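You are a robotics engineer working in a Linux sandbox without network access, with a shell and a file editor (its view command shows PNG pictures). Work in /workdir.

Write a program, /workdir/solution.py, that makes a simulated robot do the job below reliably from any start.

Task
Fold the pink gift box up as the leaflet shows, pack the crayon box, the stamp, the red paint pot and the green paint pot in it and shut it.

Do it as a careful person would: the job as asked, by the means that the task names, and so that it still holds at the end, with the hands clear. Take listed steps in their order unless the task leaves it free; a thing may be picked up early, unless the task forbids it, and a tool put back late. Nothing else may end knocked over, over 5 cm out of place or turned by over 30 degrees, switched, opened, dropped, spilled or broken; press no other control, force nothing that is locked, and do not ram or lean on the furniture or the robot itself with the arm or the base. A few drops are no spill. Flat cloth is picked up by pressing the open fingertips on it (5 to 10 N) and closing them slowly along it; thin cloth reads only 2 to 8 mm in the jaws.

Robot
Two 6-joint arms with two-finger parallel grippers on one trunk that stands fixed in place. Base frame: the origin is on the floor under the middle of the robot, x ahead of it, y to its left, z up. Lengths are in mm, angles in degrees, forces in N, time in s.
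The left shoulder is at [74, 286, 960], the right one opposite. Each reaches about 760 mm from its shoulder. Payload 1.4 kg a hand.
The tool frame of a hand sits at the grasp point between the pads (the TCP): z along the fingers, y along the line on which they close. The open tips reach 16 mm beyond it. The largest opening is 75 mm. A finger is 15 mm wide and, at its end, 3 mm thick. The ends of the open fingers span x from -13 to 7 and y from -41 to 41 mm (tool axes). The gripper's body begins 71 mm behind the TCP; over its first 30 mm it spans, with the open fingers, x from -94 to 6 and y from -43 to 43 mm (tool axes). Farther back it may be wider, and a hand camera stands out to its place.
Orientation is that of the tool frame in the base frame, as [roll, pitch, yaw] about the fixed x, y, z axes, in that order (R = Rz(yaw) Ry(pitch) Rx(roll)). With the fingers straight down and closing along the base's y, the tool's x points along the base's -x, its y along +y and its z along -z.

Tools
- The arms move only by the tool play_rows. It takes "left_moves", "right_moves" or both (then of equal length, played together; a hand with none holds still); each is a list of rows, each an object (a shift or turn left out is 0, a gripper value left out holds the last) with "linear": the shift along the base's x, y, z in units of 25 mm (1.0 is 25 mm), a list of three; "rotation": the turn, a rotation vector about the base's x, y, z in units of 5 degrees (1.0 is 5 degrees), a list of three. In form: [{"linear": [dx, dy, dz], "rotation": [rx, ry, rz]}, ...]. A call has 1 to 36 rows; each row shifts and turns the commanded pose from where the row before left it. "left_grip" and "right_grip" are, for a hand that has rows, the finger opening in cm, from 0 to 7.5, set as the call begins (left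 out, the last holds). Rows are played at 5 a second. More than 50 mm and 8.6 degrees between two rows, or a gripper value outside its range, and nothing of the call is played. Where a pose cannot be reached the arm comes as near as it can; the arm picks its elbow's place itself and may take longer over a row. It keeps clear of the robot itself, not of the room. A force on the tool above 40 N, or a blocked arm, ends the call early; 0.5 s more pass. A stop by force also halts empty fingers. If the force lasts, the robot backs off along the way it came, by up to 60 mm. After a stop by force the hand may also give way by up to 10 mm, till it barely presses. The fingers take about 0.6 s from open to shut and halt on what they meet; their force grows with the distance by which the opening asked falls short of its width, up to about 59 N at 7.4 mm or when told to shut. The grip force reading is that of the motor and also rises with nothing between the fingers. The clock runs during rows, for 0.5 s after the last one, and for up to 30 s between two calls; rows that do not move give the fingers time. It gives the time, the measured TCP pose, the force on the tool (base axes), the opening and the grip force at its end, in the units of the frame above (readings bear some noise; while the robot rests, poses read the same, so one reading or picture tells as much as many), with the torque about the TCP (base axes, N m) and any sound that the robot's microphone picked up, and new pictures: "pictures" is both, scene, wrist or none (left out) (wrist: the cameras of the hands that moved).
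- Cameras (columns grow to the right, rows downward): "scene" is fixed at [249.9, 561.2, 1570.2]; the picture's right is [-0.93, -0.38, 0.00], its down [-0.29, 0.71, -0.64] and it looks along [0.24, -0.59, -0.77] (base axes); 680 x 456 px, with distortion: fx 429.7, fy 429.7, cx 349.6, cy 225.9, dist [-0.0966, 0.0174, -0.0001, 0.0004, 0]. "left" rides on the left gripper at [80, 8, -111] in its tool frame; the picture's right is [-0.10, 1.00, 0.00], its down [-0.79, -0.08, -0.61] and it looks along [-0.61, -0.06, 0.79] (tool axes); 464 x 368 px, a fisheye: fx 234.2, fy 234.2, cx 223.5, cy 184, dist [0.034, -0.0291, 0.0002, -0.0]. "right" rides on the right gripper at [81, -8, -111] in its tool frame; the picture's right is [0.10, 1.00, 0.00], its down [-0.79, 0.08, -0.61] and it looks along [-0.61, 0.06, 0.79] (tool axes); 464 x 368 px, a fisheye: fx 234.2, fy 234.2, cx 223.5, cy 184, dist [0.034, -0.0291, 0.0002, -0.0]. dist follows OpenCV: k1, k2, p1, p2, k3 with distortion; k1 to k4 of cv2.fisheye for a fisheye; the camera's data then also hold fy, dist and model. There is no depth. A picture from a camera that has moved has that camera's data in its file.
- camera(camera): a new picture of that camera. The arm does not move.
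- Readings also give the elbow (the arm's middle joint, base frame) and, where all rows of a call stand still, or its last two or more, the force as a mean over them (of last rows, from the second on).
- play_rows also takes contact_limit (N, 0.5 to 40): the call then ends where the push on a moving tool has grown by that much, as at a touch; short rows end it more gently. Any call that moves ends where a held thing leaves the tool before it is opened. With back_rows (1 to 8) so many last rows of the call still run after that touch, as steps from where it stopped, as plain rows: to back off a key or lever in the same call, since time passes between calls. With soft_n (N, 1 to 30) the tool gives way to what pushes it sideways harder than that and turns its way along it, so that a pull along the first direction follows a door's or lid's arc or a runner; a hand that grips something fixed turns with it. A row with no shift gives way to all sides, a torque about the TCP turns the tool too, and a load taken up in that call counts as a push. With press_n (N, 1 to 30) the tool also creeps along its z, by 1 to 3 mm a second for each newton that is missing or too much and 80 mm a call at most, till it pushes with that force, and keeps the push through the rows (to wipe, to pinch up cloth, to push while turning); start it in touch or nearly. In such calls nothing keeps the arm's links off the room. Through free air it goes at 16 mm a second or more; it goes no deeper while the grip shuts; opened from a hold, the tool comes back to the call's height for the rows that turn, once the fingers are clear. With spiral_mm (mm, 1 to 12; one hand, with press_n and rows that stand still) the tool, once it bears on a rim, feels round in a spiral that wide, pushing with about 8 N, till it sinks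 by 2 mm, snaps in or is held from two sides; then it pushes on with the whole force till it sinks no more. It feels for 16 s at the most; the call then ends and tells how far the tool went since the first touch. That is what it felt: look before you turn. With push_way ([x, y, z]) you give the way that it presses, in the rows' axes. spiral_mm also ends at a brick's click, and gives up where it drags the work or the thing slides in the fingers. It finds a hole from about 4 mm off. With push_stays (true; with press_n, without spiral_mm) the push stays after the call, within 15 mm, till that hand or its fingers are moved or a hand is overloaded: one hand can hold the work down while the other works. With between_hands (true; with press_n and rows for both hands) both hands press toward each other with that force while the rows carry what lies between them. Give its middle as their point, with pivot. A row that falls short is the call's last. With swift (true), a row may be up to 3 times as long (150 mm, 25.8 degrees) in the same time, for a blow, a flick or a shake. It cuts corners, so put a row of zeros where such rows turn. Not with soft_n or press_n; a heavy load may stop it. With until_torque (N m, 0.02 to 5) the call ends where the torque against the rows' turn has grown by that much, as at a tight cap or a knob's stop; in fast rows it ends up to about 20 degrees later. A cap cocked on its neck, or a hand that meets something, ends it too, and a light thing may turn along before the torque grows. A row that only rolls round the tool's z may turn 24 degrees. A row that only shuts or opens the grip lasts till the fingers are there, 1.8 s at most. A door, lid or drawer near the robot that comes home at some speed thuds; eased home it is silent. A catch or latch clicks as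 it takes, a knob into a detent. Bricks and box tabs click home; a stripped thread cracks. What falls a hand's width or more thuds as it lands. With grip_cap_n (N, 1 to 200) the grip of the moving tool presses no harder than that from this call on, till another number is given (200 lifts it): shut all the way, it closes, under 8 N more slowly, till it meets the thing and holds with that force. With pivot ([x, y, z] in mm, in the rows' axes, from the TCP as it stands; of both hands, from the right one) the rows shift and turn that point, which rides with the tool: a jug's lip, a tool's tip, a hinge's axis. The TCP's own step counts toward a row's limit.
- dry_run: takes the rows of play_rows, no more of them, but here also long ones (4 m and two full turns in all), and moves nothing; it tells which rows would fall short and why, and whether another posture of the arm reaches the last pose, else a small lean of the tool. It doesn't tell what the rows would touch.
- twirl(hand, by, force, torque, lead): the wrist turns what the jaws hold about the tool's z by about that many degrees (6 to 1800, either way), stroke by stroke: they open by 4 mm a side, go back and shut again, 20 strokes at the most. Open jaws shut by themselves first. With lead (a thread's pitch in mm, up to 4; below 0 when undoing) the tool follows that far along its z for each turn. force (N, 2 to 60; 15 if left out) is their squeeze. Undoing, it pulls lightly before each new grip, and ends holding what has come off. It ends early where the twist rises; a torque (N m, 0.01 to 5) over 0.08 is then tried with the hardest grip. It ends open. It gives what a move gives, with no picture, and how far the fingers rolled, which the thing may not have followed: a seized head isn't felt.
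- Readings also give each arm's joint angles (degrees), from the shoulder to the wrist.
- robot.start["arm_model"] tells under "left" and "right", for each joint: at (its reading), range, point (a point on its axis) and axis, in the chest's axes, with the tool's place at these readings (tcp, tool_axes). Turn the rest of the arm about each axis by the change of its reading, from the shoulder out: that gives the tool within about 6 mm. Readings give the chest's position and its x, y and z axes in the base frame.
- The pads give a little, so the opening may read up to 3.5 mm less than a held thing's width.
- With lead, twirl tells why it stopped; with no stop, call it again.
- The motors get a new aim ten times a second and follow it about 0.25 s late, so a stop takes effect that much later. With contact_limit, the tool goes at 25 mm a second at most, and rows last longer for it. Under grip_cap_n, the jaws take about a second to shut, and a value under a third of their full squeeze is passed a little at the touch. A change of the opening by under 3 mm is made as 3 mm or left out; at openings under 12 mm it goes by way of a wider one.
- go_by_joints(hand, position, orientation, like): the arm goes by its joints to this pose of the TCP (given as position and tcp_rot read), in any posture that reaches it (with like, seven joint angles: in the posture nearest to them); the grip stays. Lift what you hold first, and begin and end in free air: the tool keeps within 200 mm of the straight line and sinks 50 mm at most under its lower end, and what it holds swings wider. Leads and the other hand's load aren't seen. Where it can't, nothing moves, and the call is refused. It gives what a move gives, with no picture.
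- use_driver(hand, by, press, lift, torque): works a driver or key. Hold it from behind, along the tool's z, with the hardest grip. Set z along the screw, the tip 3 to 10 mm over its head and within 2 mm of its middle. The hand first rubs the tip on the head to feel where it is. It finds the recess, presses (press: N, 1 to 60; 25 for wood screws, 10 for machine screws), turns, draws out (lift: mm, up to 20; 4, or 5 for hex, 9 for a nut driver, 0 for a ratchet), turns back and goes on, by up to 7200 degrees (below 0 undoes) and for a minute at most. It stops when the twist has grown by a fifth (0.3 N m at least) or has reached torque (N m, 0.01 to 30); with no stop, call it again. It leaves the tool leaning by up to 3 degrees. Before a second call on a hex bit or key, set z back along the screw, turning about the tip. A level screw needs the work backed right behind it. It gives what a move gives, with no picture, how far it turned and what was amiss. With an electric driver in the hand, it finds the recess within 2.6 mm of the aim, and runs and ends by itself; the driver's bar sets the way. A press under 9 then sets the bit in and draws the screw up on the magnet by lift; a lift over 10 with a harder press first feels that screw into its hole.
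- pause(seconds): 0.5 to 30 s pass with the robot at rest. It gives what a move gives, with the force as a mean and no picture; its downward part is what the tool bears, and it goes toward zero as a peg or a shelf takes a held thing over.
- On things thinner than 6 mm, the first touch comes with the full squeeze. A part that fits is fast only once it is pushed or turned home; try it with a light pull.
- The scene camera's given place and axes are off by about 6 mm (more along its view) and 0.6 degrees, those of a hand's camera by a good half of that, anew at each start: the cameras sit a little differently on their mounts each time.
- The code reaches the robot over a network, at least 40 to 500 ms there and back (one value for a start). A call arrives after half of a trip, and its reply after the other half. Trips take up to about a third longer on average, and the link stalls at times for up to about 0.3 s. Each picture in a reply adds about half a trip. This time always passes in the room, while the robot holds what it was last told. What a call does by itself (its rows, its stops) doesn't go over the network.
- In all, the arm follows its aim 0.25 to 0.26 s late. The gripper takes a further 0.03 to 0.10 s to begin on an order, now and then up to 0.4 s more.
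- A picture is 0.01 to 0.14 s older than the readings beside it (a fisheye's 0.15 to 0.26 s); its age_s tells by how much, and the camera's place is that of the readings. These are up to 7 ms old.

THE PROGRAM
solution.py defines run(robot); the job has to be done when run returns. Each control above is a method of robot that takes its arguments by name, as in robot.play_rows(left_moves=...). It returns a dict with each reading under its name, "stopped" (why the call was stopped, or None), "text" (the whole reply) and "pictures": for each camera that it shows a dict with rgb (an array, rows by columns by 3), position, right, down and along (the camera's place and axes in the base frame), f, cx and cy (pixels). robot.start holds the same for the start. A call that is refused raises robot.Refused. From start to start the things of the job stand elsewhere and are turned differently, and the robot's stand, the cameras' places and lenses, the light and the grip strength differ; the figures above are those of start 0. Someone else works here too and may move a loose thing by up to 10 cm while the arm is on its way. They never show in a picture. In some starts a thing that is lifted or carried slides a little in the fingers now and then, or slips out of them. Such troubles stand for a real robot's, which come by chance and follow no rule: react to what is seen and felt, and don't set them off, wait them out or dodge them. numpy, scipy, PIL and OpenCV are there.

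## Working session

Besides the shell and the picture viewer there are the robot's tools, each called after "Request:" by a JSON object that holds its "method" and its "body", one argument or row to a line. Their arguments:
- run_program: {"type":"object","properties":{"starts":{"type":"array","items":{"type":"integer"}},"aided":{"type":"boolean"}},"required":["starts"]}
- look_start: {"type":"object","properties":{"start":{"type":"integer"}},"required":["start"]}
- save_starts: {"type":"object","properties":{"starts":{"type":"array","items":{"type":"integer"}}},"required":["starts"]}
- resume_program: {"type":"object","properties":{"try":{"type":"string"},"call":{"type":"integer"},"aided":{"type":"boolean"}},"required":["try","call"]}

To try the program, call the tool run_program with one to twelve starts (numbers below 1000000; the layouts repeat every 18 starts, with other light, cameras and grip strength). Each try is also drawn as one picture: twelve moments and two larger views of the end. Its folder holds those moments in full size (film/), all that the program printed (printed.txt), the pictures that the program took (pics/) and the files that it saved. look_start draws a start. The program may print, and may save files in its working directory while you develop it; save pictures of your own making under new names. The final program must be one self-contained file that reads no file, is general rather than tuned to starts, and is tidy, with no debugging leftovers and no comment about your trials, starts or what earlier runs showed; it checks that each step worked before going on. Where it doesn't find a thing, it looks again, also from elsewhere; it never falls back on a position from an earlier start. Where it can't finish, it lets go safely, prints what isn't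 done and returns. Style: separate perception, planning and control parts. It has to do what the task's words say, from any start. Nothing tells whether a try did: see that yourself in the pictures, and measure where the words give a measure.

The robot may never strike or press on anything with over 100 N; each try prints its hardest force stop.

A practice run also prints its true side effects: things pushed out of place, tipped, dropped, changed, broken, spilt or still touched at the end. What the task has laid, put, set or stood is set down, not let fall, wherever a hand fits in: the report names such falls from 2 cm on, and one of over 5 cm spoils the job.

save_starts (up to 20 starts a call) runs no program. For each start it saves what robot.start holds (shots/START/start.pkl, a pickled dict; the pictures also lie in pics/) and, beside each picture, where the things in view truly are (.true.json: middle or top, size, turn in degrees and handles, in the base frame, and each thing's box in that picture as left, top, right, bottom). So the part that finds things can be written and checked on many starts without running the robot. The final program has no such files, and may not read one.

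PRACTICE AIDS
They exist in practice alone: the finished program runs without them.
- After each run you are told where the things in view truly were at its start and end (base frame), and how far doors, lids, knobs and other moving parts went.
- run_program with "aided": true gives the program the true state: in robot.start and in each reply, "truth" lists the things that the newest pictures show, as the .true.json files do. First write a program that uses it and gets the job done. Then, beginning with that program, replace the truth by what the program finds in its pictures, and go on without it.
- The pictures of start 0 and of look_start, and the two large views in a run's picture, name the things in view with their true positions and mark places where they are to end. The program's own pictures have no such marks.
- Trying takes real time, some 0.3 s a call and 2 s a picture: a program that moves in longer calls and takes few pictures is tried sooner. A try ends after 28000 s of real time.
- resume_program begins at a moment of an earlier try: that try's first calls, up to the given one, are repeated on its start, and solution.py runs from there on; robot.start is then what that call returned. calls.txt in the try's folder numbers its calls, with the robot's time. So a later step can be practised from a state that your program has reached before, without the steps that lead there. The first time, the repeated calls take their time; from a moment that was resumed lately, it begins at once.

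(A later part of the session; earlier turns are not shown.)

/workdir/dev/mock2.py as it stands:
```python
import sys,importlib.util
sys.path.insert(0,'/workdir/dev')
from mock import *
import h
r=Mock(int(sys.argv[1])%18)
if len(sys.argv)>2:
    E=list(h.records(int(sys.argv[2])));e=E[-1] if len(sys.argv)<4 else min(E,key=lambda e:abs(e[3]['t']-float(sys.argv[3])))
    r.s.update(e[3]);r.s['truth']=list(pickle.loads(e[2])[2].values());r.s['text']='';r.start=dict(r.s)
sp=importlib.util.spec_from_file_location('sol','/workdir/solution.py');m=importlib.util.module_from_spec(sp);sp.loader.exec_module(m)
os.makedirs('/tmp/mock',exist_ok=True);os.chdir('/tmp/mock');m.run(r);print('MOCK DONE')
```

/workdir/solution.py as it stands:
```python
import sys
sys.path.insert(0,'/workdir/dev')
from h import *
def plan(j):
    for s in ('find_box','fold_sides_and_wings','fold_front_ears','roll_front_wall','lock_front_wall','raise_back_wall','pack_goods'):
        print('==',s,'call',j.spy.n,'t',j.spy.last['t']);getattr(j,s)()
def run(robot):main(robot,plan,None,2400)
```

```bash
cd /workdir; ls; ls src dev; wc -l src/*.py dev/h.py dev/mock2.py; cat src/0_head.py
```

```text
dev
pics
runs
shots
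solution.py
src
start0
dev:
__pycache__
cal11.pkl
calib.py
cam.py
colfit.py
core.py
est11.pkl
exp_065.py
fit.py
h.py
kin.py
lib.py
m.sh
mock.py
mock2.py
mont.py
plan_057.py
plan_058.py
sheet.py
steps.py
tgood.py
tlay.py
tsee.py
where.py

src:
0_head.py
1_see.py
2_plan.py
3_act.py
4_job.py
  263 src/0_head.py
  391 src/1_see.py
  346 src/2_plan.py
  140 src/3_act.py
  301 src/4_job.py
  120 dev/h.py
   10 dev/mock2.py
 1571 total
"""Folds the pink gift box, packs the four goods into it and shuts it.

Lengths are in mm, angles in degrees, forces in N. A pose is (position, rotation matrix).
The box frame has its origin on the table under the middle of the box's floor, Y toward the
roll-over front wall and Z up. A panel's angle is 0 when flat and 90 when in its final place.
"""
from collections import namedtuple

import cv2
import numpy as np
from scipy.optimize import least_squares

TABLE = 740.0
CARD = 2.6
UP = np.array([0.0, 0.0, 1.0])
HANDS = ('left', 'right')


class Trouble(Exception):
    """A step of the job could not be done."""


# ======================================================================================
# Geometry: rotations, the arms, the blank and the goods
# ======================================================================================

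def vec(*values):
    return np.array(values, float)


def unit(v):
    return v / (np.linalg.norm(v, axis=-1, keepdims=True) + 1e-12)


def cos_sin(angle):
    return vec(np.cos(np.radians(angle)), np.sin(np.radians(angle)))


def wrap(angle, period=360):
    return (angle + period / 2) % period - period / 2


def turn(rotation_vector):
    return cv2.Rodrigues(np.radians(np.array(rotation_vector, float)))[0]


def turn_of(rotation):
    """The rotation vector of a rotation matrix."""
    skew = (rotation - rotation.T)[[2, 0, 1], [1, 2, 0]] / 2
    sine, cosine = np.linalg.norm(skew), (np.trace(rotation) - 1) / 2
    if cosine < -0.99:
        return np.degrees(cv2.Rodrigues(rotation)[0].ravel())
    return unit(skew) * np.degrees(np.arctan2(sine, cosine))


def rot_x(angle):
    return turn([angle, 0, 0])


def rot_y(angle):
    return turn([0, angle, 0])


def rot_z(angle):
    return turn([0, 0, angle])


JOINT_LOW = vec(-148, -88, 2, -88, 2, -118)
JOINT_HIGH = vec(173, 118, 175, 88, 178, 118)
JOINT_STIFFNESS = vec(80, 80, 80, 10, 10, 10)       # N m / rad
WRIST_TO_TCP = vec(44, 0, 166.3)


def mirror(hand):
    return 1 if hand == 'left' else -1


def shoulder(hand):
    return vec(60, 300 * mirror(hand), 960)


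def arm_chain(q, hand):
    """A point on each joint's axis, the axes, and the tool's pose."""
    side = mirror(hand)
    frame = rot_z(-side * q[0])
    points = [shoulder(hand), shoulder(hand) + frame @ vec(20, 0, 0)]
    axes = [-side * UP] + [frame[:, 1]] * 3
    for angle, link in zip(q[1:4], (vec(0, 0, 264), vec(-60, 0, 245), vec(0, 0, 74))):
        frame = frame @ rot_y(angle)
        points.append(points[-1] + frame @ link)
    axes.append(-side * frame[:, 0])
    frame = frame @ rot_x(-side * (q[4] - 90)) @ rot_z(-side * q[5])
    axes.append(-side * frame[:, 2])
    points.append(points[-1])
    return np.array(points), np.array(axes), (points[-1] + frame @ WRIST_TO_TCP, frame)


def forward(q, hand):
    return arm_chain(q, hand)[2]


def inverse(pose, hand):
    """Joint angles, elbow up. A pose beyond reach gives those of the stretched arm."""
    side = mirror(hand)
    wrist = pose[0] - pose[1] @ WRIST_TO_TCP - shoulder(hand)
    heading = np.degrees(np.arctan2(wrist[1], wrist[0]))
    frame, wrist = rot_z(-heading) @ pose[1], rot_z(-heading) @ wrist
    swing = -np.degrees(np.arcsin(np.clip(frame[1, 2], -1, 1)))
    pitch = np.degrees(np.arctan2(frame[0, 2], frame[2, 2])) % 360
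    rest = (rot_y(pitch) @ rot_x(swing)).T @ frame
    roll = np.degrees(np.arctan2(rest[1, 0], rest[0, 0]))
    x, _, z = wrist - rot_y(pitch) @ vec(0, 0, 74) - vec(20, 0, 0)
    upper, lower = 264, np.hypot(245, 60)
    bend = np.arccos(np.clip((x * x + z * z - upper ** 2 - lower ** 2) / (2 * upper * lower), -1, 1))
    lift = np.degrees(np.arctan2(x, z) - np.arctan2(lower * np.sin(bend), upper + lower * np.cos(bend)))
    elbow = np.degrees(bend) + 13.76
    return vec(-side * heading, lift, elbow, pitch - lift - elbow, 90 - side * swing, -side * roll)


# Balls (x, y, z, radius) that enclose the hand, and the corners of the trunk's platform.
HAND_BALLS = np.array([[80, 0, -111, 22], [-75, 25, -86, 22], [-75, -25, -86, 22], [-10, 40, -75, 22],
                       [-10, -40, -75, 22], [-44, 0, -130, 35], [-44, 0, -170, 45], [0, 0, 0, 12]])
PLATFORM = vec(-65, -430, 780), vec(160, 430, 852)


def joint_margin(pose, hand):
    """Degrees left to the nearest joint limit or a stretched elbow, or mm left to the trunk."""
    q, balls = inverse(pose, hand), pose[0] + HAND_BALLS[:, :3] @ pose[1].T
    clearance = np.linalg.norm(balls - np.clip(balls, *PLATFORM), axis=1) - HAND_BALLS[:, 3]
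    return min((q - JOINT_LOW).min(), (JOINT_HIGH - q).min(), q[2] - 24, clearance.min())


def lever_arms(q, hand, point):
    """How the point moves (m) for each radian of each joint."""
    points, axes, _ = arm_chain(q, hand)
    return np.cross(axes, point - points) / 1000


def gravity_torques(q, hand):
    points, axes, (_, frame) = arm_chain(q, hand)
    centres = [(points[1] + points[2]) / 2, (points[2] + points[3]) / 2, (points[3] + points[4]) / 2,
               points[4] + frame @ vec(0, 0, 15), points[4] + frame @ vec(12, 0, 75)]
    torques = np.zeros(6)
    for link, (mass, centre) in enumerate(zip((1.5, 1.0, 0.45, 0.4, 0.7), centres), 2):
        torques[:link] -= 9.81e-3 * mass * np.cross(axes, centre - points)[:link, 2]
    return torques


# Hinges: parent, a point on the crease and the direction away from the parent, all in the flat blank.
# Names ending in - and + lie toward -X and +X.
HINGES = {
    'front': (None, (0, 76.5), (0, 1)),
    'top': ('front', (0, 121.3), (0, 1)),
    'inner': ('top', (0, 128.4), (0, 1)),
    'back': (None, (0, -76.6), (0, -1)),
    'lid': ('back', (0, -121.6), (0, -1)),
    'flap': ('lid', (0, -264.7), (0, -1)),
    'side-': (None, (-86.5, 0), (-1, 0)),
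    'side+': (None, (86.5, 0), (1, 0)),
    'front ear-': ('side-', (-109, 73.3), (0, 1)),
    'front ear+': ('side+', (109, 73.3), (0, 1)),
    'back ear-': ('side-', (-109, -73.3), (0, -1)),
    'back ear+': ('side+', (109, -73.3), (0, -1)),
    'wing-': ('lid', (-82, -205), (-1, 0)),
    'wing+': ('lid', (82, -205), (1, 0)),
}
PANELS = list(HINGES)


def blank_pieces():
    """Convex pieces of the blank: panel, corners, and for each edge c (cut), f (fold) or - (unused)."""
    def across(wide, y0, narrow, y1):
        return [(wide, y0), (narrow, y1), (-narrow, y1), (-wide, y0)]

    pieces = [(None, across(86.5, -76.6, 86.5, 76.5), 'ffff'),
              ('front', across(88, 76.5, 88, 121.3), 'cfc-'),
              ('top', across(86, 121.3, 84, 128.4), '----'),
              ('inner', across(83.7, 128.4, 81.5, 170.2), 'cccf'),
              ('back', across(87, -76.6, 87, -121.6), 'cfc-'),
              ('lid', across(82, -121.6, 82, -264.7), 'fff-'),
              ('flap', across(77, -264.7, 65, -300.5), 'ccc-')]
    halves = [('inner', [(30, 170.2), (32, 173.2), (63, 173.2), (65, 170.2)], '-c--'),
              ('side', [(86.5, -73.3), (131.8, -73.3), (131.8, 73.3), (86.5, 73.3)], 'fcf-'),
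              ('front ear', [(89.5, 73.3), (129.5, 73.3), (129.5, 112), (119.5, 130.4), (89.5, 130.4)], '-cccc'),
              ('back ear', [(89.5, -73.3), (129.5, -73.3), (129.5, -106.5), (119.5, -125.3), (89.5, -125.3)],
               '-cccc'),
              ('wing', [(82, -128), (95, -132.5), (104, -141.5), (118.8, -167), (118.8, -243), (82, -256)],
               'ccccc-')]
    for name, corners, kinds in halves:
        for sign, mark in ((-1, '-'), (1, '+')):
            pieces.append((name if name in HINGES else name + mark, [(sign * x, y) for x, y in corners], kinds))
    return pieces


def panel_frames(angles):
    """For the floor and then each panel, the rotation and shift from the flat blank into the box frame."""
    frames = {None: (np.eye(3), UP * CARD / 2)}
    for (name, (parent, point, out)), angle in zip(HINGES.items(), angles):
        point, fold = vec(*point, 0), turn(angle * vec(out[1], -out[0], 0))
        rotation, shift = frames[parent]
        frames[name] = (rotation @ fold, shift + rotation @ (point - fold @ point))
    return np.array([f[0] for f in frames.values()]), np.array([f[1] for f in frames.values()])


def panel_point(name, flat, angles):
    """Where a point of the flat blank lies in the box frame, given some panels' angles by name."""
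    rotations, shifts = panel_frames([angles.get(panel, 0) for panel in PANELS])
    index = PANELS.index(name) + 1
    return rotations[index] @ vec(*flat) + shifts[index]


class Blank:
    """Points along the blank's edges, and the pieces that can hide them."""

    def __init__(self):
        index = {name: i for i, name in enumerate([None] + PANELS)}
        pieces = blank_pieces()
        self.piece_frame = np.array([index[piece[0]] for piece in pieces])
        self.borders = np.zeros((len(pieces), 6, 3))
        samples = []
        for i, (name, corners, kinds) in enumerate(pieces):
            corners = np.array(corners, float)
            for k, (a, b) in enumerate(zip(corners, np.roll(corners, -1, 0))):
                length, along = np.linalg.norm(b - a), unit(b - a)
                out = vec(along[1], -along[0])
                out *= np.sign(out @ (a - corners.mean(0)))
                self.borders[i, k] = [*out, out @ a]
                if kinds[k] != '-' and length > 10:
                    for s in np.linspace(4, length - 4, max(1, int(length / 6))):
                        samples.append([index[name], *(a + s * along), *out, kinds[k] == 'c', 0])
        samples += [[0, sign * x, 69, 0, 1, 1, 1] for sign in (-1, 1) for x in range(33, 64, 5)]
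        samples = np.array(samples)
        self.frame = samples[:, 0].astype(int)
        self.point = np.pad(samples[:, 1:3], ((0, 0), (0, 1)))
        self.out = np.pad(samples[:, 3:5], ((0, 0), (0, 1)))
        self.cut, self.slot = samples[:, 5] > 0, samples[:, 6] > 0
        carried = np.zeros((len(index), len(PANELS)), bool)
        for j, name in enumerate(PANELS):
            carried[j + 1] = carried[index[HINGES[name][0]]]
            carried[j + 1, j] = True
        self.rides_on = carried[self.frame]

    def first_hit(self, rotations, shifts, eye, targets):
        """Where the ray from the eye to each target first meets the card, as a share of its length."""
        rotations, shifts = rotations[self.piece_frame], shifts[self.piece_frame]
        start = np.einsum('pij,pi->pj', rotations, eye - shifts)
        ray = (targets - eye) @ rotations
        share = -start[:, None, 2] / (ray[..., 2] + 1e-9)
        hit = start[:, None, :2] + share[..., None] * ray[..., :2]
        outside = hit @ self.borders[..., :2].transpose(0, 2, 1) - self.borders[:, None, :, 2]
        return np.where((outside.max(-1) <= 0.3) & (share > 0), share, np.inf).min(0)


BLANK = Blank()

# What is packed, in this order: its size, the turn after which it looks the same (0 if round), the colours of its
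# top's rim and middle, the fingertips' height on it, the hand's lean toward its camera and its place in the box.
Good = namedtuple('Good', 'length width height period rim middle grip lean place')
GOODS = {'green paint pot': Good(38, 38, 31, 0, 'green', 'white', 12, 15, (-49, 27)),
         'stamp': Good(40, 40, 21, 90, 'wood', 'red', 6, 15, (0, 27)),
         'red paint pot': Good(38, 38, 31, 0, 'red', 'white', 12, 15, (49, 27)),
         'crayon box': Good(95, 52, 18, 180, 'yellow', 'yellow', 5, 0, (0, -33))}
BOARD = 8.0
```

```bash
cd /workdir; cat src/2_plan.py
```

```text
# ======================================================================================
# Planning: the hands' paths, in the box frame
# ======================================================================================

TIP = vec(0, 0, 16)
BASE_FRAME = np.zeros(3)
SQUEEZE = 12

# A spot of the tool is at a point, with the tool in an attitude, and the tool exerts a force through a bearing spot.
Station = namedtuple('Station', 'point attitude spot force bearing', defaults=(TIP, None, None))
# One move through stations, with the jaws' opening, the longest step, the grip's cap and rows of rest at its end.
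Stroke = namedtuple('Stroke', 'stations gap pace cap rest', defaults=(None, 45, 200, 0))

FLAP_DEPTHS = {'side': 45.3, 'wing': 36.8, 'flap': 35.8, 'top': 48.9}


def attitude(camera, toward=(0, 1), lean=0):
    """Fingers down, with the camera on one side of them and the hand leaning toward a side."""
    x = vec(camera[0], camera[1], 0)
    return turn(lean * np.cross(UP, vec(toward[0], toward[1], 0))) @ np.column_stack([x, np.cross(-UP, x), -UP])


def pad(tool, side, gap):
    """The tip of the pad of the finger that is on this side."""
    return vec(0, np.sign(tool[:2, 1] @ side[:2]) * gap / 2, 16)


def placed(station, box):
    """The pose of the tool at a station, in the base frame."""
    rotation = rot_z(box[2]) @ station.attitude
    return vec(box[0], box[1], TABLE) + rot_z(box[2]) @ station.point - rotation @ station.spot, rotation


def least_margin(strokes, hand, box):
    return min(joint_margin(placed(station, box), hand) for stroke in strokes for station in stroke.stations)


def crease_of(name):
    """A point on the crease of a panel whose parent lies flat, the way out from it, and the panel's depth."""
    _, point, out = HINGES[name]
    return vec(*point, CARD / 2), vec(*out, 0), FLAP_DEPTHS[name.strip('-+')]


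PINCH_LEAN, PINCH_GRIP = 25, 18


def pinch_round(name, angle, end, side, force):
    """One finger pins the card while the other draws the panel's edge up and over by a lean of the hand.

    Once the panel stands high enough the jaws overfold it to end. Gives the strokes and whether they do that.
    """
    origin, out, depth = crease_of(name)
    back = min(46, 70 - depth * cos_sin(angle)[0])
    heel, press = origin - out * back + UP * CARD / 2, -UP * force

    def rise(lean):
        return np.degrees(np.arcsin(min(0.95, cos_sin(angle)[1] + back / depth * cos_sin(lean)[1])))

    def span(lean, above):
        return depth * cos_sin(above)[0] + back * cos_sin(lean)[0]

    def pinned(lean, gap, force=None, share=0.0, shift=0):
        tool = attitude(side * np.cross(out, UP), -out, lean)
        spot = pad(tool, -out, gap)
        return Station(heel + shift, tool, spot, force, spot * [1, 1 - 2 * share, 1])

    last, upright = rise(PINCH_LEAN) > 56, angle >= 60
    gap = span(PINCH_LEAN, rise(PINCH_LEAN)) - (2 if last else 7)
    if upright:
        gap = span(PINCH_LEAN, angle - PINCH_LEAN)
    elif last:
        gap = max(gap, span(PINCH_LEAN, 56) - 2)

    def held(lean):
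        return gap if upright else max(gap, span(lean, rise(lean)))

    strokes = [Stroke([pinned(-2.5, 75, shift=UP * z) for z in (22 + depth * cos_sin(angle)[1], 8)], 75),
               Stroke([pinned(-2.5, 75, press * k, 0.4) for k in (0, 0.05, 0.2, 0.5, 1)], pace=20),
               Stroke([pinned(-2.5, held(0), press, 0.2)], gap, 30, PINCH_GRIP),
               Stroke([pinned(lean, held(lean), press) for lean in np.linspace(0, PINCH_LEAN, 10)[1:]],
                      None, 49, PINCH_GRIP)]
    if last:
        shut = (CARD / 2 * (1 + cos_sin(end)[0]) + back * cos_sin(end)[1]) / cos_sin(end - PINCH_LEAN)[1]
        strokes += [Stroke([pinned(PINCH_LEAN, g, press - 2 * out)], g, 8, PINCH_GRIP)
                    for g in np.linspace(gap, shut, int(np.ceil((gap - shut) / 11)) + 1)[1:]]
    wide = 62 if last else 75
    return strokes + [Stroke([pinned(20, wide, press * 0.6)], wide, 49),
                      Stroke([pinned(15, wide, -3 * UP), pinned(15, wide, shift=12 * UP),
                              pinned(0, wide, shift=75 * UP)], pace=40)], last


def wall_grip(name, angle, side, height):
    """The station at which the jaws are on the two faces of a raised side wall, this far from its crease."""
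    origin, out, _ = crease_of(name)
    angle = np.clip(angle, 84, 96)
    return Station(origin + height * (cos_sin(angle) @ [out, UP]), attitude((0, side), out, 90 - angle))


def slide_path(grip, box, goals):
    """Stations in the base frame that take the gripped box through these places."""
    stations = []
    for goal in goals:
        for place in np.linspace(box, goal, int(abs((goal - box) / [40, 40, 8]).max()) + 2)[1:]:
            stations.append(Station(vec(*place[:2], 0) + rot_z(place[2]) @ grip.point, rot_z(place[2]) @ grip.attitude))
        box = goal
    return stations


def hold_down(place, tool, force):
    """The shut jaws press on the box's floor: the strokes that begin the hold, and those that end it."""
    point = vec(*place, CARD)
    above = [Station(point - tool[:, 2] * away, tool) for away in (100, 12)]
    pressing = [Station(point, tool, force=-UP * force * k) for k in (0, 0.1, 0.25, 0.5, 0.75, 1)]
    return [Stroke(above, 0), Stroke(pressing, pace=25)], [Stroke(pressing[::-2] + above[::-1], pace=35)]


def brace(force):
    """One finger pins the floor and the other sets a side upright, as a stop for the front wall.

    Gives the strokes that begin the hold, and those that end it.
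    """
    tool, heel, shut = attitude((0, -1), (-0.17, -0.985), 25), vec(28, -45, CARD), 59

    def pinning(gap, z=0, share=None):
        return Station(heel + UP * z, tool, pad(tool, vec(-1, 0), gap) + [6, 0, 0],
                       None if share is None else -UP * force * share)

    above = [pinning(75, z) for z in (100, 12)]
    pressing = [pinning(75, 0, share) for share in (0, 0.1, 0.25, 0.5, 0.75, 1)]
    return ([Stroke(above, 75), Stroke(pressing, pace=25), Stroke([pinning(shut, 0, 1)], shut, 8, 14)],
            [Stroke(pressing[-1:], 75), Stroke(pressing[::-2] + above[::-1], pace=35)])


def ear_fold(name, side_angle, ear_angle):
    """One finger swings an ear in. Then the jaws pinch it toward its side wall."""
    across, along = (1 if name[-1] == '+' else -1), (1 if 'front' in name else -1)
    tool, wide, shut = attitude((0, along), (0, along), 25), 52, 14

    def behind(angle, clear, push, gap=wide):
        angles = {'side' + name[-1]: side_angle, name: angle}
        flat = vec(across * 116, along * np.interp(angle, [20, 90], [117 + 4 * along, 109 + 2 * along]), -clear)
        point = panel_point(name, flat, angles)
        inward = panel_point(name, flat + UP, angles) - point
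        return Station(vec(*point[:2], 13), tool, pad(tool, vec(-across, 0), gap + 3) - [4, 0, 0],
                       push * inward * [1, 1, 0])

    def astride(gap, y):
        return Station(vec(across * (87 + 25 * cos_sin(side_angle)[0]), along * y, 13), tool,
                       pad(tool, vec(across, 0), gap), vec(0, -along, 0))

    def raised(station, z):
        return station._replace(point=station.point + UP * z)

    first, last, begun = behind(ear_angle, 26, 0, 0), behind(75, 16, 0, 40), min(ear_angle + 15, 60)
    return [Stroke([raised(first, 70), raised(first, 30), first], 0), Stroke([behind(begun, 8, 1)], wide, 12),
            Stroke([behind(angle, 8, 2) for angle in np.linspace(begun, 90, 5)[1:]], pace=15),
            Stroke([astride(34, 66)], 34, 12, 20), Stroke([astride(24, 60)], 24, 8, 20),
            Stroke([astride(shut, 56)], shut, 8, 20, 2), Stroke([astride(30, 62)], 30),
            Stroke([astride(34, 84), last, raised(last, 85)], 40, 25)]


def strip_edge(angles):
    """Y and Z of the free edge of the strip that becomes the front wall."""
    return panel_point('inner', (0, 170.2, 0), angles)[1:]


def strip_lift(angles):
    """A pad pushes on the strip's edge and lifts it by friction, till it springs back no lower than a fingertip."""
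    tool, edge = attitude((1, 0), (0, 1), 10), strip_edge(angles)
    spot = pad(tool, vec(0, 1), 44) - [3, 0, 0]
    bite = min(edge[1], 10)
    start = vec(0, edge[0] + 12, edge[1] - bite)
    ground = -UP * (3 if bite < 10 else 0)
    first, lifting = np.degrees(np.arctan2(edge[1], edge[0] - 76.5)), []
    for angle in np.linspace(first + 2, 72, 14):
        out, up = np.interp(angle, [5, 30], [93, 89]) * cos_sin(angle)
        push = np.interp(angle, [15, 50], [8, 4.5])
        lifting.append(Station(vec(0, 76.5 + out, up - bite), tool, spot, vec(0, -push, 1)))
    clear = lifting[-1]._replace(force=None)
    return [Stroke([Station(start + UP * z, tool, spot) for z in (70, 15)], 44),
            Stroke([Station(start, tool, spot, ground)], pace=20, rest=1),
            Stroke([Station(start - [0, 12, 0], tool, spot, ground / 2 - [0, push, 0]) for push in (2, 5, 8)],
                   pace=15, rest=1),
            Stroke(lifting, pace=15),
            Stroke([clear, clear._replace(point=vec(0, 135, 85)), clear._replace(point=vec(0, 170, 115))], 60, 25)]


def on_strip(point, lean, gap, force=None):
    """The tip of the finger nearer to the box's middle is at a point (Y, Z) and exerts a force (Y, Z)."""
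    tool = attitude((1, 0), (0, 1), lean)
    return Station(vec(0, *point), tool, pad(tool, vec(0, -1), gap + 3) - [3, 0, 0],
                   None if force is None else vec(0, *force))


def wall_raise(angles):
    """One finger pushes the lifted strip up against its stop; the other trails outside."""
    start = np.maximum(strip_edge(angles) + [14, -20], 24)
    first = np.degrees(np.arctan2(start[1], start[0] - 76.5))
    rising = [on_strip([76.5, CARD / 2] + np.interp(angle, [first, first + 25], [84, 72]) * cos_sin(angle), 26, 46,
                       3 * cos_sin(angle + 90) - [0, 1]) for angle in np.linspace(min(first + 5, 70), 80, 5)]
    return [Stroke([on_strip(start + [25, 50], 26, 46), on_strip(start, 26, 46)], 46, 40), Stroke(rising, pace=20)]


def wall_roll():
    """That finger lays the strip over the ears and swings it home, while the other comes to back the wall."""
    def tip(bend):
        posed = {'front': 90, 'top': min(0.88 * bend, 88), 'inner': bend - min(0.88 * bend, 88)}
        return panel_point('inner', (0, np.interp(bend, [0, 80, 150], [148, 156, 158]), -2.8), posed)[1:]

    strokes = []
    for bend in range(-4, 181, 8):
        lean = np.interp(bend, [80, 165], [24, 0])
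        gap = 46 if bend < 75 else (76 - tip(max(bend - 12, 90))[0]) / cos_sin(lean)[0]
        push = np.interp(bend, [12, 28, 90, 108], [3, 6, 8, 10]) * cos_sin(180 + bend)
        strokes.append(Stroke([on_strip(tip(bend), lean, gap, np.minimum(push, 0) - [1, 0])], gap, 12, 50))
    return strokes


def wall_squeeze():
    """The jaws shut on the doubled wall, which brings its tabs over their slots, and let go."""
    return [Stroke([on_strip((67, 9), 0, 9, (0, -5))], 0, 12, 50, 2), Stroke([], 0, cap=15), Stroke([], 30),
            Stroke([on_strip((56.5, z), 0, 30) for z in (14, 110)], pace=30)]


def wall_press(force):
    """Both fingertips press on the front wall's top, over the tabs."""
    tool, top, spot = attitude((0, 1)), vec(0, 72, 48), TIP + [2, 0, 0]
    above = [Station(top + UP * z, tool, spot) for z in (35, 8)]
    pressing = [Station(top, tool, spot, -UP * force * k) for k in (0.1, 0.3, 0.6, 1)]
    return [Stroke(above, 70), Stroke(pressing, pace=15, rest=2), Stroke(pressing[::-2] + above[::-1], pace=35)]


def lid_lift(angles):
    """The jaws take the flap by its faces and lift the lid, till it springs back no lower than a fingertip."""
    def gripping(back, reach=16, force=None):
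        posed = {'back': back, 'lid': angles['lid'], 'flap': angles['flap']}
        return Station(panel_point('flap', (0, -264.7 - reach, 0), posed),
                       attitude((1, 0), (0, 1), sum(posed.values()) - 90), force=force)

    first, eased = angles['back'], 17
    return [Stroke([gripping(first, 100), gripping(first, 55)], 36), Stroke([gripping(first)], pace=25),
            Stroke([], 0, cap=20),
            Stroke([gripping(back, force=1.5 * UP) for back in np.linspace(first, 44, 6)[1:]], pace=35, cap=20, rest=1),
            Stroke([gripping(eased)], pace=35, cap=20), Stroke([], 60), Stroke([gripping(eased, 70)], pace=35)]


def on_lid(slope, push=0.0, clear=0.0):
    """The shut fingers bear on the lid near its edge, with back wall and lid bent by slope in all."""
    back = min(0.88 * slope, 89)
    tool, inward = attitude((1, 0), (0, 1), np.interp(slope, [70, 180], [-30, -15])), vec(0, *cos_sin(slope - 90)) * [1, 1, -1]
    edge = panel_point('lid', (0, -264.7, -CARD / 2), {'back': back, 'lid': slope - back})
    under = slope < 72
    inset = np.interp(slope, [110, 160], [28, 45]) * (vec(0, *cos_sin(-72)) if under else vec(0, *cos_sin(-slope)))
    return Station(edge + inset - clear * (vec(0, *cos_sin(18)) if under else inward), tool,
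                   pad(tool, vec(0, 1), 6) + [2, 0, 0], push * inward)


def lid_push(first, last, push=2):
    count = int(abs(last - first) / 8) + 2
    return [Stroke([on_lid(slope, push) for slope in np.linspace(first, last, count)[1:]], pace=25, rest=1)]


def lid_approach(slope):
    behind = on_lid(slope, clear=22)
    return [Stroke([behind._replace(point=behind.point - 70 * behind.attitude[:, 2]), behind], 0, 40)]


def fence(y, z, push=0.0):
    """The shut fingers, leaning away from the box, have their tips here."""
    tool = attitude((1, 0), (0, 1), 45)
    return Station(vec(0, y, z), tool, pad(tool, vec(0, -1), 6) + [2, 0, 0], vec(0, -push, 0))


def holding(good, place, heading, force=None):
    """The jaws are about a thing whose foot is at this place, with the camera toward the heading."""
    camera = cos_sin(heading)
    return Station(place + UP * good.grip, attitude(camera, camera, good.lean), TIP + [2, 0, 0], force)


def pick_up(good, place, heading):
    """The strokes that take a thing from above and lift it."""
    above, grip, lifted = (holding(good, place + UP * z, heading) for z in (50, 0, 62 - place[2]))
    return [Stroke([above], min(good.width + 24, 75), rest=1), Stroke([grip], pace=20, rest=1),
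            Stroke([], 0, cap=SQUEEZE, rest=3), Stroke([lifted], pace=30, cap=SQUEEZE)]


def best_heading(good, place, yaw, others):
    """The heading from which the right hand can take a thing with its fingers clear of the others, or None."""
    def merit(heading):
        fingers = place[:2] + np.outer([-1, 1], cos_sin(heading + 90)) * (good.width / 2 + 14)
        room = min([np.linalg.norm(fingers - other[:2], axis=1).min() for other in others] + [42])
        return room + margins[heading] / 8 - abs(wrap(heading - 180)) / 45

    margins = {heading: least_margin(pick_up(good, place, heading), 'right', BASE_FRAME)
               for heading in np.arange(0, 360, good.period or 30) + yaw}
    return max([heading for heading in margins if margins[heading] > 7], key=merit, default=None)


def draw_nearer(good, place, yaw):
    """Both fingertips go behind a thing that lies too far off, and draw it toward the right shoulder."""
    away = unit((place - shoulder('right'))[:2])
    offs = np.arange(4) * 90 + yaw - np.degrees(np.arctan2(away[1], away[0]))
    face = np.argmin(abs(wrap(offs)))
    if good.period:
        away = cos_sin(90 * face + yaw)
    depth, breadth = (good.width, good.length) if face % 2 else (good.length, good.width)
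    tool = attitude(-away, -away, 25)

    def behind(distance, z):
        return Station(place + [*(away * (depth / 2 + distance)), z], tool, TIP + [7, 0, 0])

    return [Stroke([behind(24, 55)], breadth / 2), Stroke([behind(24, 7)], pace=20, rest=1),
            Stroke([behind(-50, 7)], pace=15, rest=1), Stroke([behind(-30, 9), behind(-30, 60)], pace=30)]


def put_down(good):
    """The strokes that set a held thing at its place in the box, and those that leave it there."""
    def over(z, force=None):
        return holding(good, vec(*good.place, CARD + z), 0, force)

    return ([Stroke([over(62)], pace=35, cap=SQUEEZE),
             Stroke([over(12), over(0, -2.5 * UP)], pace=18, cap=SQUEEZE, rest=1)],
            [Stroke([over(0)], good.width + 9, rest=1), Stroke([over(35), over(70)], pace=30, rest=1)])


def viewpoints(target, hand, box, height=120):
    """Reachable stations from which the hand's camera sees a point, the best reachable first."""
    stations = [Station(vec(*(target - 45 * cos_sin(heading)), height), attitude(cos_sin(heading)))
                for heading in range(0, 360, 45)]
    margins = [joint_margin(placed(station, box), hand) for station in stations]
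    return [stations[i] for i in np.argsort(margins)[::-1] if margins[i] > 9]


def box_places(edge):
    """The ways (x, y, yaw) that the box is slid, within the arms' reach and with its near panels on the table."""
    x, pivot, close = max(385, edge + 140), max(345, edge + 100), max(358, edge + 60)
    return {'wing': [vec(x, 380, 0)],
            'turn': [vec(x - 10, 380, -20), vec(pivot, 350, -55), vec(pivot, 300, -125), vec(x, 220, -170),
                     vec(x, 200, -180)],
            'front': [vec(close, 135, -180)], 'pack': [vec(close, 55, -180)]}


def overhead(x, y, z, heading=180):
    return [Stroke([Station(vec(x, y, z), attitude(cos_sin(heading)))], 75, rest=1)]
```

```bash
cd /workdir; cat src/4_job.py
```

```text
# ======================================================================================
# The job: each step is played, looked at and repeated where it fell short
# ======================================================================================

class Job:
    def __init__(self, robot):
        self.estimate = Estimate()
        self.arms = Arms(robot, self.estimate)
        self.press = 28
        self.places = {}
        self.seen = {}
        self.releases = {}

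    # ---- Looking

    def angles(self):
        return {name: self.estimate.angle(name) for name in PANELS}

    def glance(self, hand):
        return self.estimate.absorb(self.arms.picture(hand), hand, self.arms.joints(hand), self.arms.gap(hand))

    def view_from(self, hand, station):
        self.arms.attempt(hand, [Stroke([station], 75, rest=1)])
        return self.glance(hand)

    def look(self, hand, target=(0, 0), height=120):
        """Updates the estimate from where the hand is and, if that does not show enough, from elsewhere."""
        if self.glance(hand) and not self.estimate.unsure:
            return
        for attempt, station in enumerate(viewpoints(vec(*target), hand, self.estimate.box, height)[:4]):
            if self.view_from(hand, station) and (not self.estimate.unsure or attempt > 0):
                self.estimate.unsure.clear()
                return
        raise Trouble('the box was not found')

    def approach(self, hand, plan):
        """Goes to where a plan begins, looks from there, and gives the plan as it then stands."""
        first = plan()[0]
        self.arms.play(hand, [first._replace(stations=first.stations[:1], rest=1)])
        self.estimate.box_moved(3)
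        self.glance(hand)
        return plan()

    def learn_arm(self, hand, target):
        """Views of the box in several postures tell the arm's errors. Gives how many of them showed it."""
        box, shown = self.estimate.box, 0
        to_shoulder = rot_z(-box[2]) @ (shoulder(hand) - placed(Station(vec(*target, 0), np.eye(3)), box)[0])
        heading = np.degrees(np.arctan2(to_shoulder[1], to_shoulder[0]))
        for roll, lean, height in ((80, 0, 130), (0, -20, 100), (-80, 20, 90), (0, 0, 80)):
            camera = cos_sin(heading + roll)
            station = Station(vec(*(target - 30 * camera), height), attitude(camera, cos_sin(heading + 90), lean))
            if joint_margin(placed(station, box), hand) > 9:
                shown += self.view_from(hand, station)
        return shown

    def find_box(self):
        self.arms.play('right', overhead(300, -330, 190), BASE_FRAME)
        for aside in (None, (300, 480, 200), (320, -20, 200)):
            if aside:
                self.arms.play('left', overhead(*aside), BASE_FRAME)
            scene = self.arms.picture('scene')
            self.places = box_places(table_edge(scene))
            self.estimate.box_moved(15 if aside else 0, search_box(scene, vec(430, 210, 0), np.zeros(len(PANELS)), 200, 48)[1])
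            self.glance('left')
            if self.learn_arm('left', vec(-30, -40)) >= 2:
                return
        raise Trouble('the box was not found')

    # ---- Holding and sliding the box

    def hold(self, hand, plan):
        """Begins a hold on the box, which lasts till let_go."""
        self.arms.play(hand, self.approach(hand, lambda: plan[0]))
        self.releases[hand] = plan[1]

    def let_go(self, hand):
        self.arms.play(hand, self.releases.pop(hand))

    def slide_box(self, hand, grips, goals):
        """Takes the box by a raised wall, with the handiest of these grips, and slides it through these places."""
        for _ in range(3):
            grip = max(grips, key=lambda grip: least_margin([Stroke(slide_path(grip, self.estimate.box, goals))],
                                                            hand, BASE_FRAME))
            above = grip._replace(point=grip.point + 70 * UP)
            self.arms.play(hand, self.approach(hand, lambda: [Stroke([above], 36), Stroke([grip], pace=25),
                                                              Stroke([], 0, cap=22)]))
            if self.arms.gap(hand) > 0.3 or True:
                self.arms.play(hand, [Stroke(slide_path(grip, self.estimate.box, goals), pace=40, cap=22, rest=1)],
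                               BASE_FRAME)
                self.estimate.box_moved(8, goals[-1])
            self.arms.play(hand, [Stroke([], 36), Stroke([above], pace=40, rest=1)])
            self.look(hand)
            if (abs(self.estimate.box - goals[-1]) < [25, 25, 10]).all():
                return
            goals = [goal for goal in goals[:-1] if goal[2] < self.estimate.box[2]] + goals[-1:]
        raise Trouble('the box could not be slid')

    def slide_by_side(self, name, goals):
        self.slide_box('left', [wall_grip(name, self.estimate.angle(name), side, 17) for side in (-1, 1)], goals)

    # ---- Folding

    def pinch(self, name, end):
        """One round of pinching a panel up. Tells whether it was overfolded, and None if the hand was halted."""
        def plan():
            return max((pinch_round(name, self.estimate.angle(name), end, side, self.press) for side in (-1, 1)),
                       key=lambda choice: least_margin(choice[0][:1], 'left', self.estimate.box))

        if self.estimate.angle(name) < 6:
            self.approach('left', lambda: plan()[0])
        angle, (strokes, overfolds) = self.estimate.angle(name), plan()
        if not self.arms.attempt('left', strokes, gap=75):
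            self.press, overfolds = max(self.press - 1.5, 23), False
        self.estimate.box_moved(3)
        self.estimate.panel_moved(name, 0.69 * end - 30 if overfolds else angle + 14, angle - 8, 105)
        self.look('left', HINGES[name][1])
        return overfolds

    def crease(self, name, wanted, end, ease=4):
        """Folds a panel over, in rounds, till it springs back to no less than the wanted angle."""
        for _ in range(10):
            if self.estimate.angle(name) >= wanted:
                return
            wanted -= ease * self.pinch(name, end)
        raise Trouble(f'the {name} does not stay up')

    def fold_sides_and_wings(self):
        self.crease('side-', 76, 160)
        clear = vec(self.places['wing'][0][0], self.estimate.box[1] + 60, 0)
        self.slide_by_side('side-', [clear] + self.places['wing'])
        self.crease('wing-', 86, 171, 1.5)
        self.slide_by_side('side-', self.places['turn'])
        self.crease('side+', 76, 160)
        self.crease('wing+', 86, 171, 1.5)
        self.crease('flap', 36, 95)
        self.slide_by_side('side+', self.places['front'])

    def tuck_ears(self, hand, end):
        for mark in '-+':
            name, side = f'{end} ear{mark}', 'side' + mark
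            for tries in range(4):
                if self.estimate.angle(name) > 78 - 3 * tries:
                    break
                if tries == 3:
                    raise Trouble(f'the {name} does not stay in')
                self.arms.attempt(hand, self.approach(
                    hand, lambda: ear_fold(name, self.estimate.angle(side), self.estimate.angle(name))), gap=45)
                self.estimate.box_moved(3)
                self.estimate.panel_moved(side, self.estimate.angle(side), spread=2)
                self.estimate.panel_moved(name, 83, -4, 104)
                self.look(hand, (0, np.sign(HINGES[name][1][1]) * 140))

    def lift_strip(self):
        for _ in range(4):
            if strip_edge(self.angles())[1] > 36:
                return
            self.arms.attempt('right', self.approach('right', lambda: strip_lift(self.angles())), gap=60)
            self.estimate.panel_moved('top', self.estimate.angle('top') + 3)
            self.estimate.panel_moved('front', 30, -2, 60)
            self.look('right', (0, 150))
        raise Trouble('the front strip could not be lifted')

    def fold_front_ears(self):
        self.learn_arm('right', vec(10, 150))
        self.arms.play('right', overhead(40, 330, 150, 0))
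        self.pinch('top', 0)
        self.hold('left', hold_down((0, -30), attitude((1, 0), (0, -1), 25), 30))
        self.tuck_ears('right', 'front')
        self.lift_strip()
        self.let_go('left')

    def roll_front_wall(self):
        for _ in range(3):
            self.hold('left', brace(30))
            self.estimate.panel_moved('side+', 89)
            if self.arms.attempt('right', self.approach('right', lambda: wall_raise(self.angles())), gap=60):
                self.arms.follow('right', wall_roll())
                self.arms.attempt('right', wall_squeeze(), gap=40)
            self.let_go('left')
            self.arms.play('left', overhead(0, -170, 130, 0))
            if self.wall_is_rolled():
                return
        raise Trouble('the front wall could not be rolled over')

    def wall_is_rolled(self):
        """Looks at the front wall, which either stands doubled or has sprung back."""
        for name in ('side-', 'side+', 'front ear-', 'front ear+'):
            self.estimate.panel_moved(name, 86)
        self.estimate.panel_moved('front', 89, 20, 94)
        self.estimate.panel_moved('top', 82, 0, 100)
        self.estimate.panel_moved('inner', 97, 0, 110)
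        self.estimate.box_moved(4)
        self.look('right', (0, 80))
        return self.estimate.angle('front') > 80 and self.estimate.angle('top') + self.estimate.angle('inner') > 150

    def lock_front_wall(self):
        clicks = self.arms.clicks
        for force in (22, 26, 30):
            self.arms.attempt('right', self.approach('right', lambda: wall_press(force)), gap=70)
            if self.arms.clicks > clicks:
                for name in ('front', 'top', 'inner', 'side-', 'side+', 'front ear-', 'front ear+'):
                    self.estimate.panel_moved(name, 89.5, spread=1)
                return
        raise Trouble('the tabs did not click')

    def raise_back_wall(self):
        self.slide_box('right', [Station(vec(0, 73, 20), attitude((1, 0)))], self.places['pack'])
        self.hold('right', hold_down((0, 12), attitude((1, 0), (0, 1), 35), 22))
        self.tuck_ears('left', 'back')
        self.arms.play('left', self.approach('left', lambda: lid_lift(self.angles())))
        self.estimate.panel_moved('back', 17, -2, 40)
        self.glance('left')
        slope = max(self.estimate.angle('back') + self.estimate.angle('lid'), 15)
        self.arms.play('left', lid_approach(slope) + lid_push(slope, 126) + lid_push(126, 60, 0)
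                       + [Stroke([on_lid(60, clear=30)])])
        self.let_go('right')
        self.estimate.box_moved(3)
        self.estimate.panel_moved('back', 50, 0, 70)
        self.estimate.panel_moved('lid', 14, 0, 40)
        self.look('right', (0, 30))

    # ---- Packing

    def spot(self, name, near, reach):
        """Looks for a thing from where the right hand is. Gives its foot and yaw, or None."""
        view = self.estimate.locate(self.arms.picture('right'), 'right', self.arms.joints('right'))
        for other, good in GOODS.items():
            found = find_good(view, good, *((near, reach) if other == name else (vec(*near[:2], BOARD), 330)))
            if other == name and not found and reach < 330:
                found = find_good(view, good, vec(*near[:2], BOARD), 330)
            if found:
                level = CARD if (abs(self.in_box(found[0])) < [86, 76]).all() else BOARD
                found = find_good(view, good, vec(*found[0][:2], level), 20) or found
                self.seen[other] = found
            if other == name:
                result = found
        return result

    def in_box(self, place):
        return (rot_z(-self.estimate.box[2]) @ place - rot_z(-self.estimate.box[2]) @ vec(*self.estimate.box[:2], 0))[:2]

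    def search(self, name):
        """Finds a thing, from one place after another."""
        box = self.estimate.box
        lookouts = [(400, -220), (box[0] + 20, box[1] - 50), (480, -330), (300, -330), (470, -120), (380, -480)]
        for x, y in lookouts:
            self.arms.attempt('right', overhead(x, y, 130), BASE_FRAME)
            found = self.spot(name, vec(x, y, BOARD), 330)
            if found:
                return found
        raise Trouble(f'the {name} was not found')

    def is_packed(self, name, place, yaw):
        good, turned = GOODS[name], yaw - self.estimate.box[2]
        extent = abs(cos_sin(turned)) * good.length + abs(cos_sin(turned + 90)) * good.width if good.period else good.width
        return (abs(self.in_box(place) - [0, -5]) + extent / 2 < [79, 63]).all()

    def pack(self, name):
        good, deeper = GOODS[name], 0
        found = self.seen.get(name) or self.search(name)
        for _ in range(10):
            place, yaw = found
            if self.is_packed(name, place, yaw):
                return
            heading = best_heading(good, place, yaw, [seen[0] for other, seen in self.seen.items() if other != name])
            if heading is None:
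                self.arms.attempt('right', draw_nearer(good, place, yaw), BASE_FRAME)
                found = self.spot(name, place, 90) or self.search(name)
                continue
            self.arms.play('right', pick_up(good, place, heading)[:1], BASE_FRAME)
            found = self.spot(name, place, 40)
            if found and np.linalg.norm(found[0] - place) < 25 and abs(wrap(found[1] - yaw, good.period or 1)) < 20:
                place, heading = found[0], heading + wrap(found[1] - yaw, good.period or 1)
                if self.carry(good, pick_up(good, place - UP * deeper, heading)):
                    place = placed(Station(vec(*good.place, 0), np.eye(3), np.zeros(3)), self.estimate.box)[0] * [1, 1, 0]
                else:
                    deeper = 4
                found = self.spot(name, place + UP * CARD, 40)
            found = found or self.search(name)
        raise Trouble(f'the {name} could not be packed')

    def carry(self, good, picking):
        """Takes a thing and sets it in the box. False if it was missed or lost on the way."""
        laying, leaving = put_down(good)
        try:
            self.arms.play('right', picking[:3], BASE_FRAME)
            for strokes, frame in ((picking[3:], BASE_FRAME), (laying[:1], None), (laying[1:], None)):
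                if abs(self.arms.gap('right') - good.width + 1) > 8:
                    raise Halted('nothing is held')
                self.arms.play('right', strokes, frame, carrying=True)
        except Halted:
            self.arms.withdraw('right', good.width + 16)
            return False
        self.arms.play('right', leaving)
        return True

    def pack_goods(self):
        for name in GOODS:
            self.pack(name)
```

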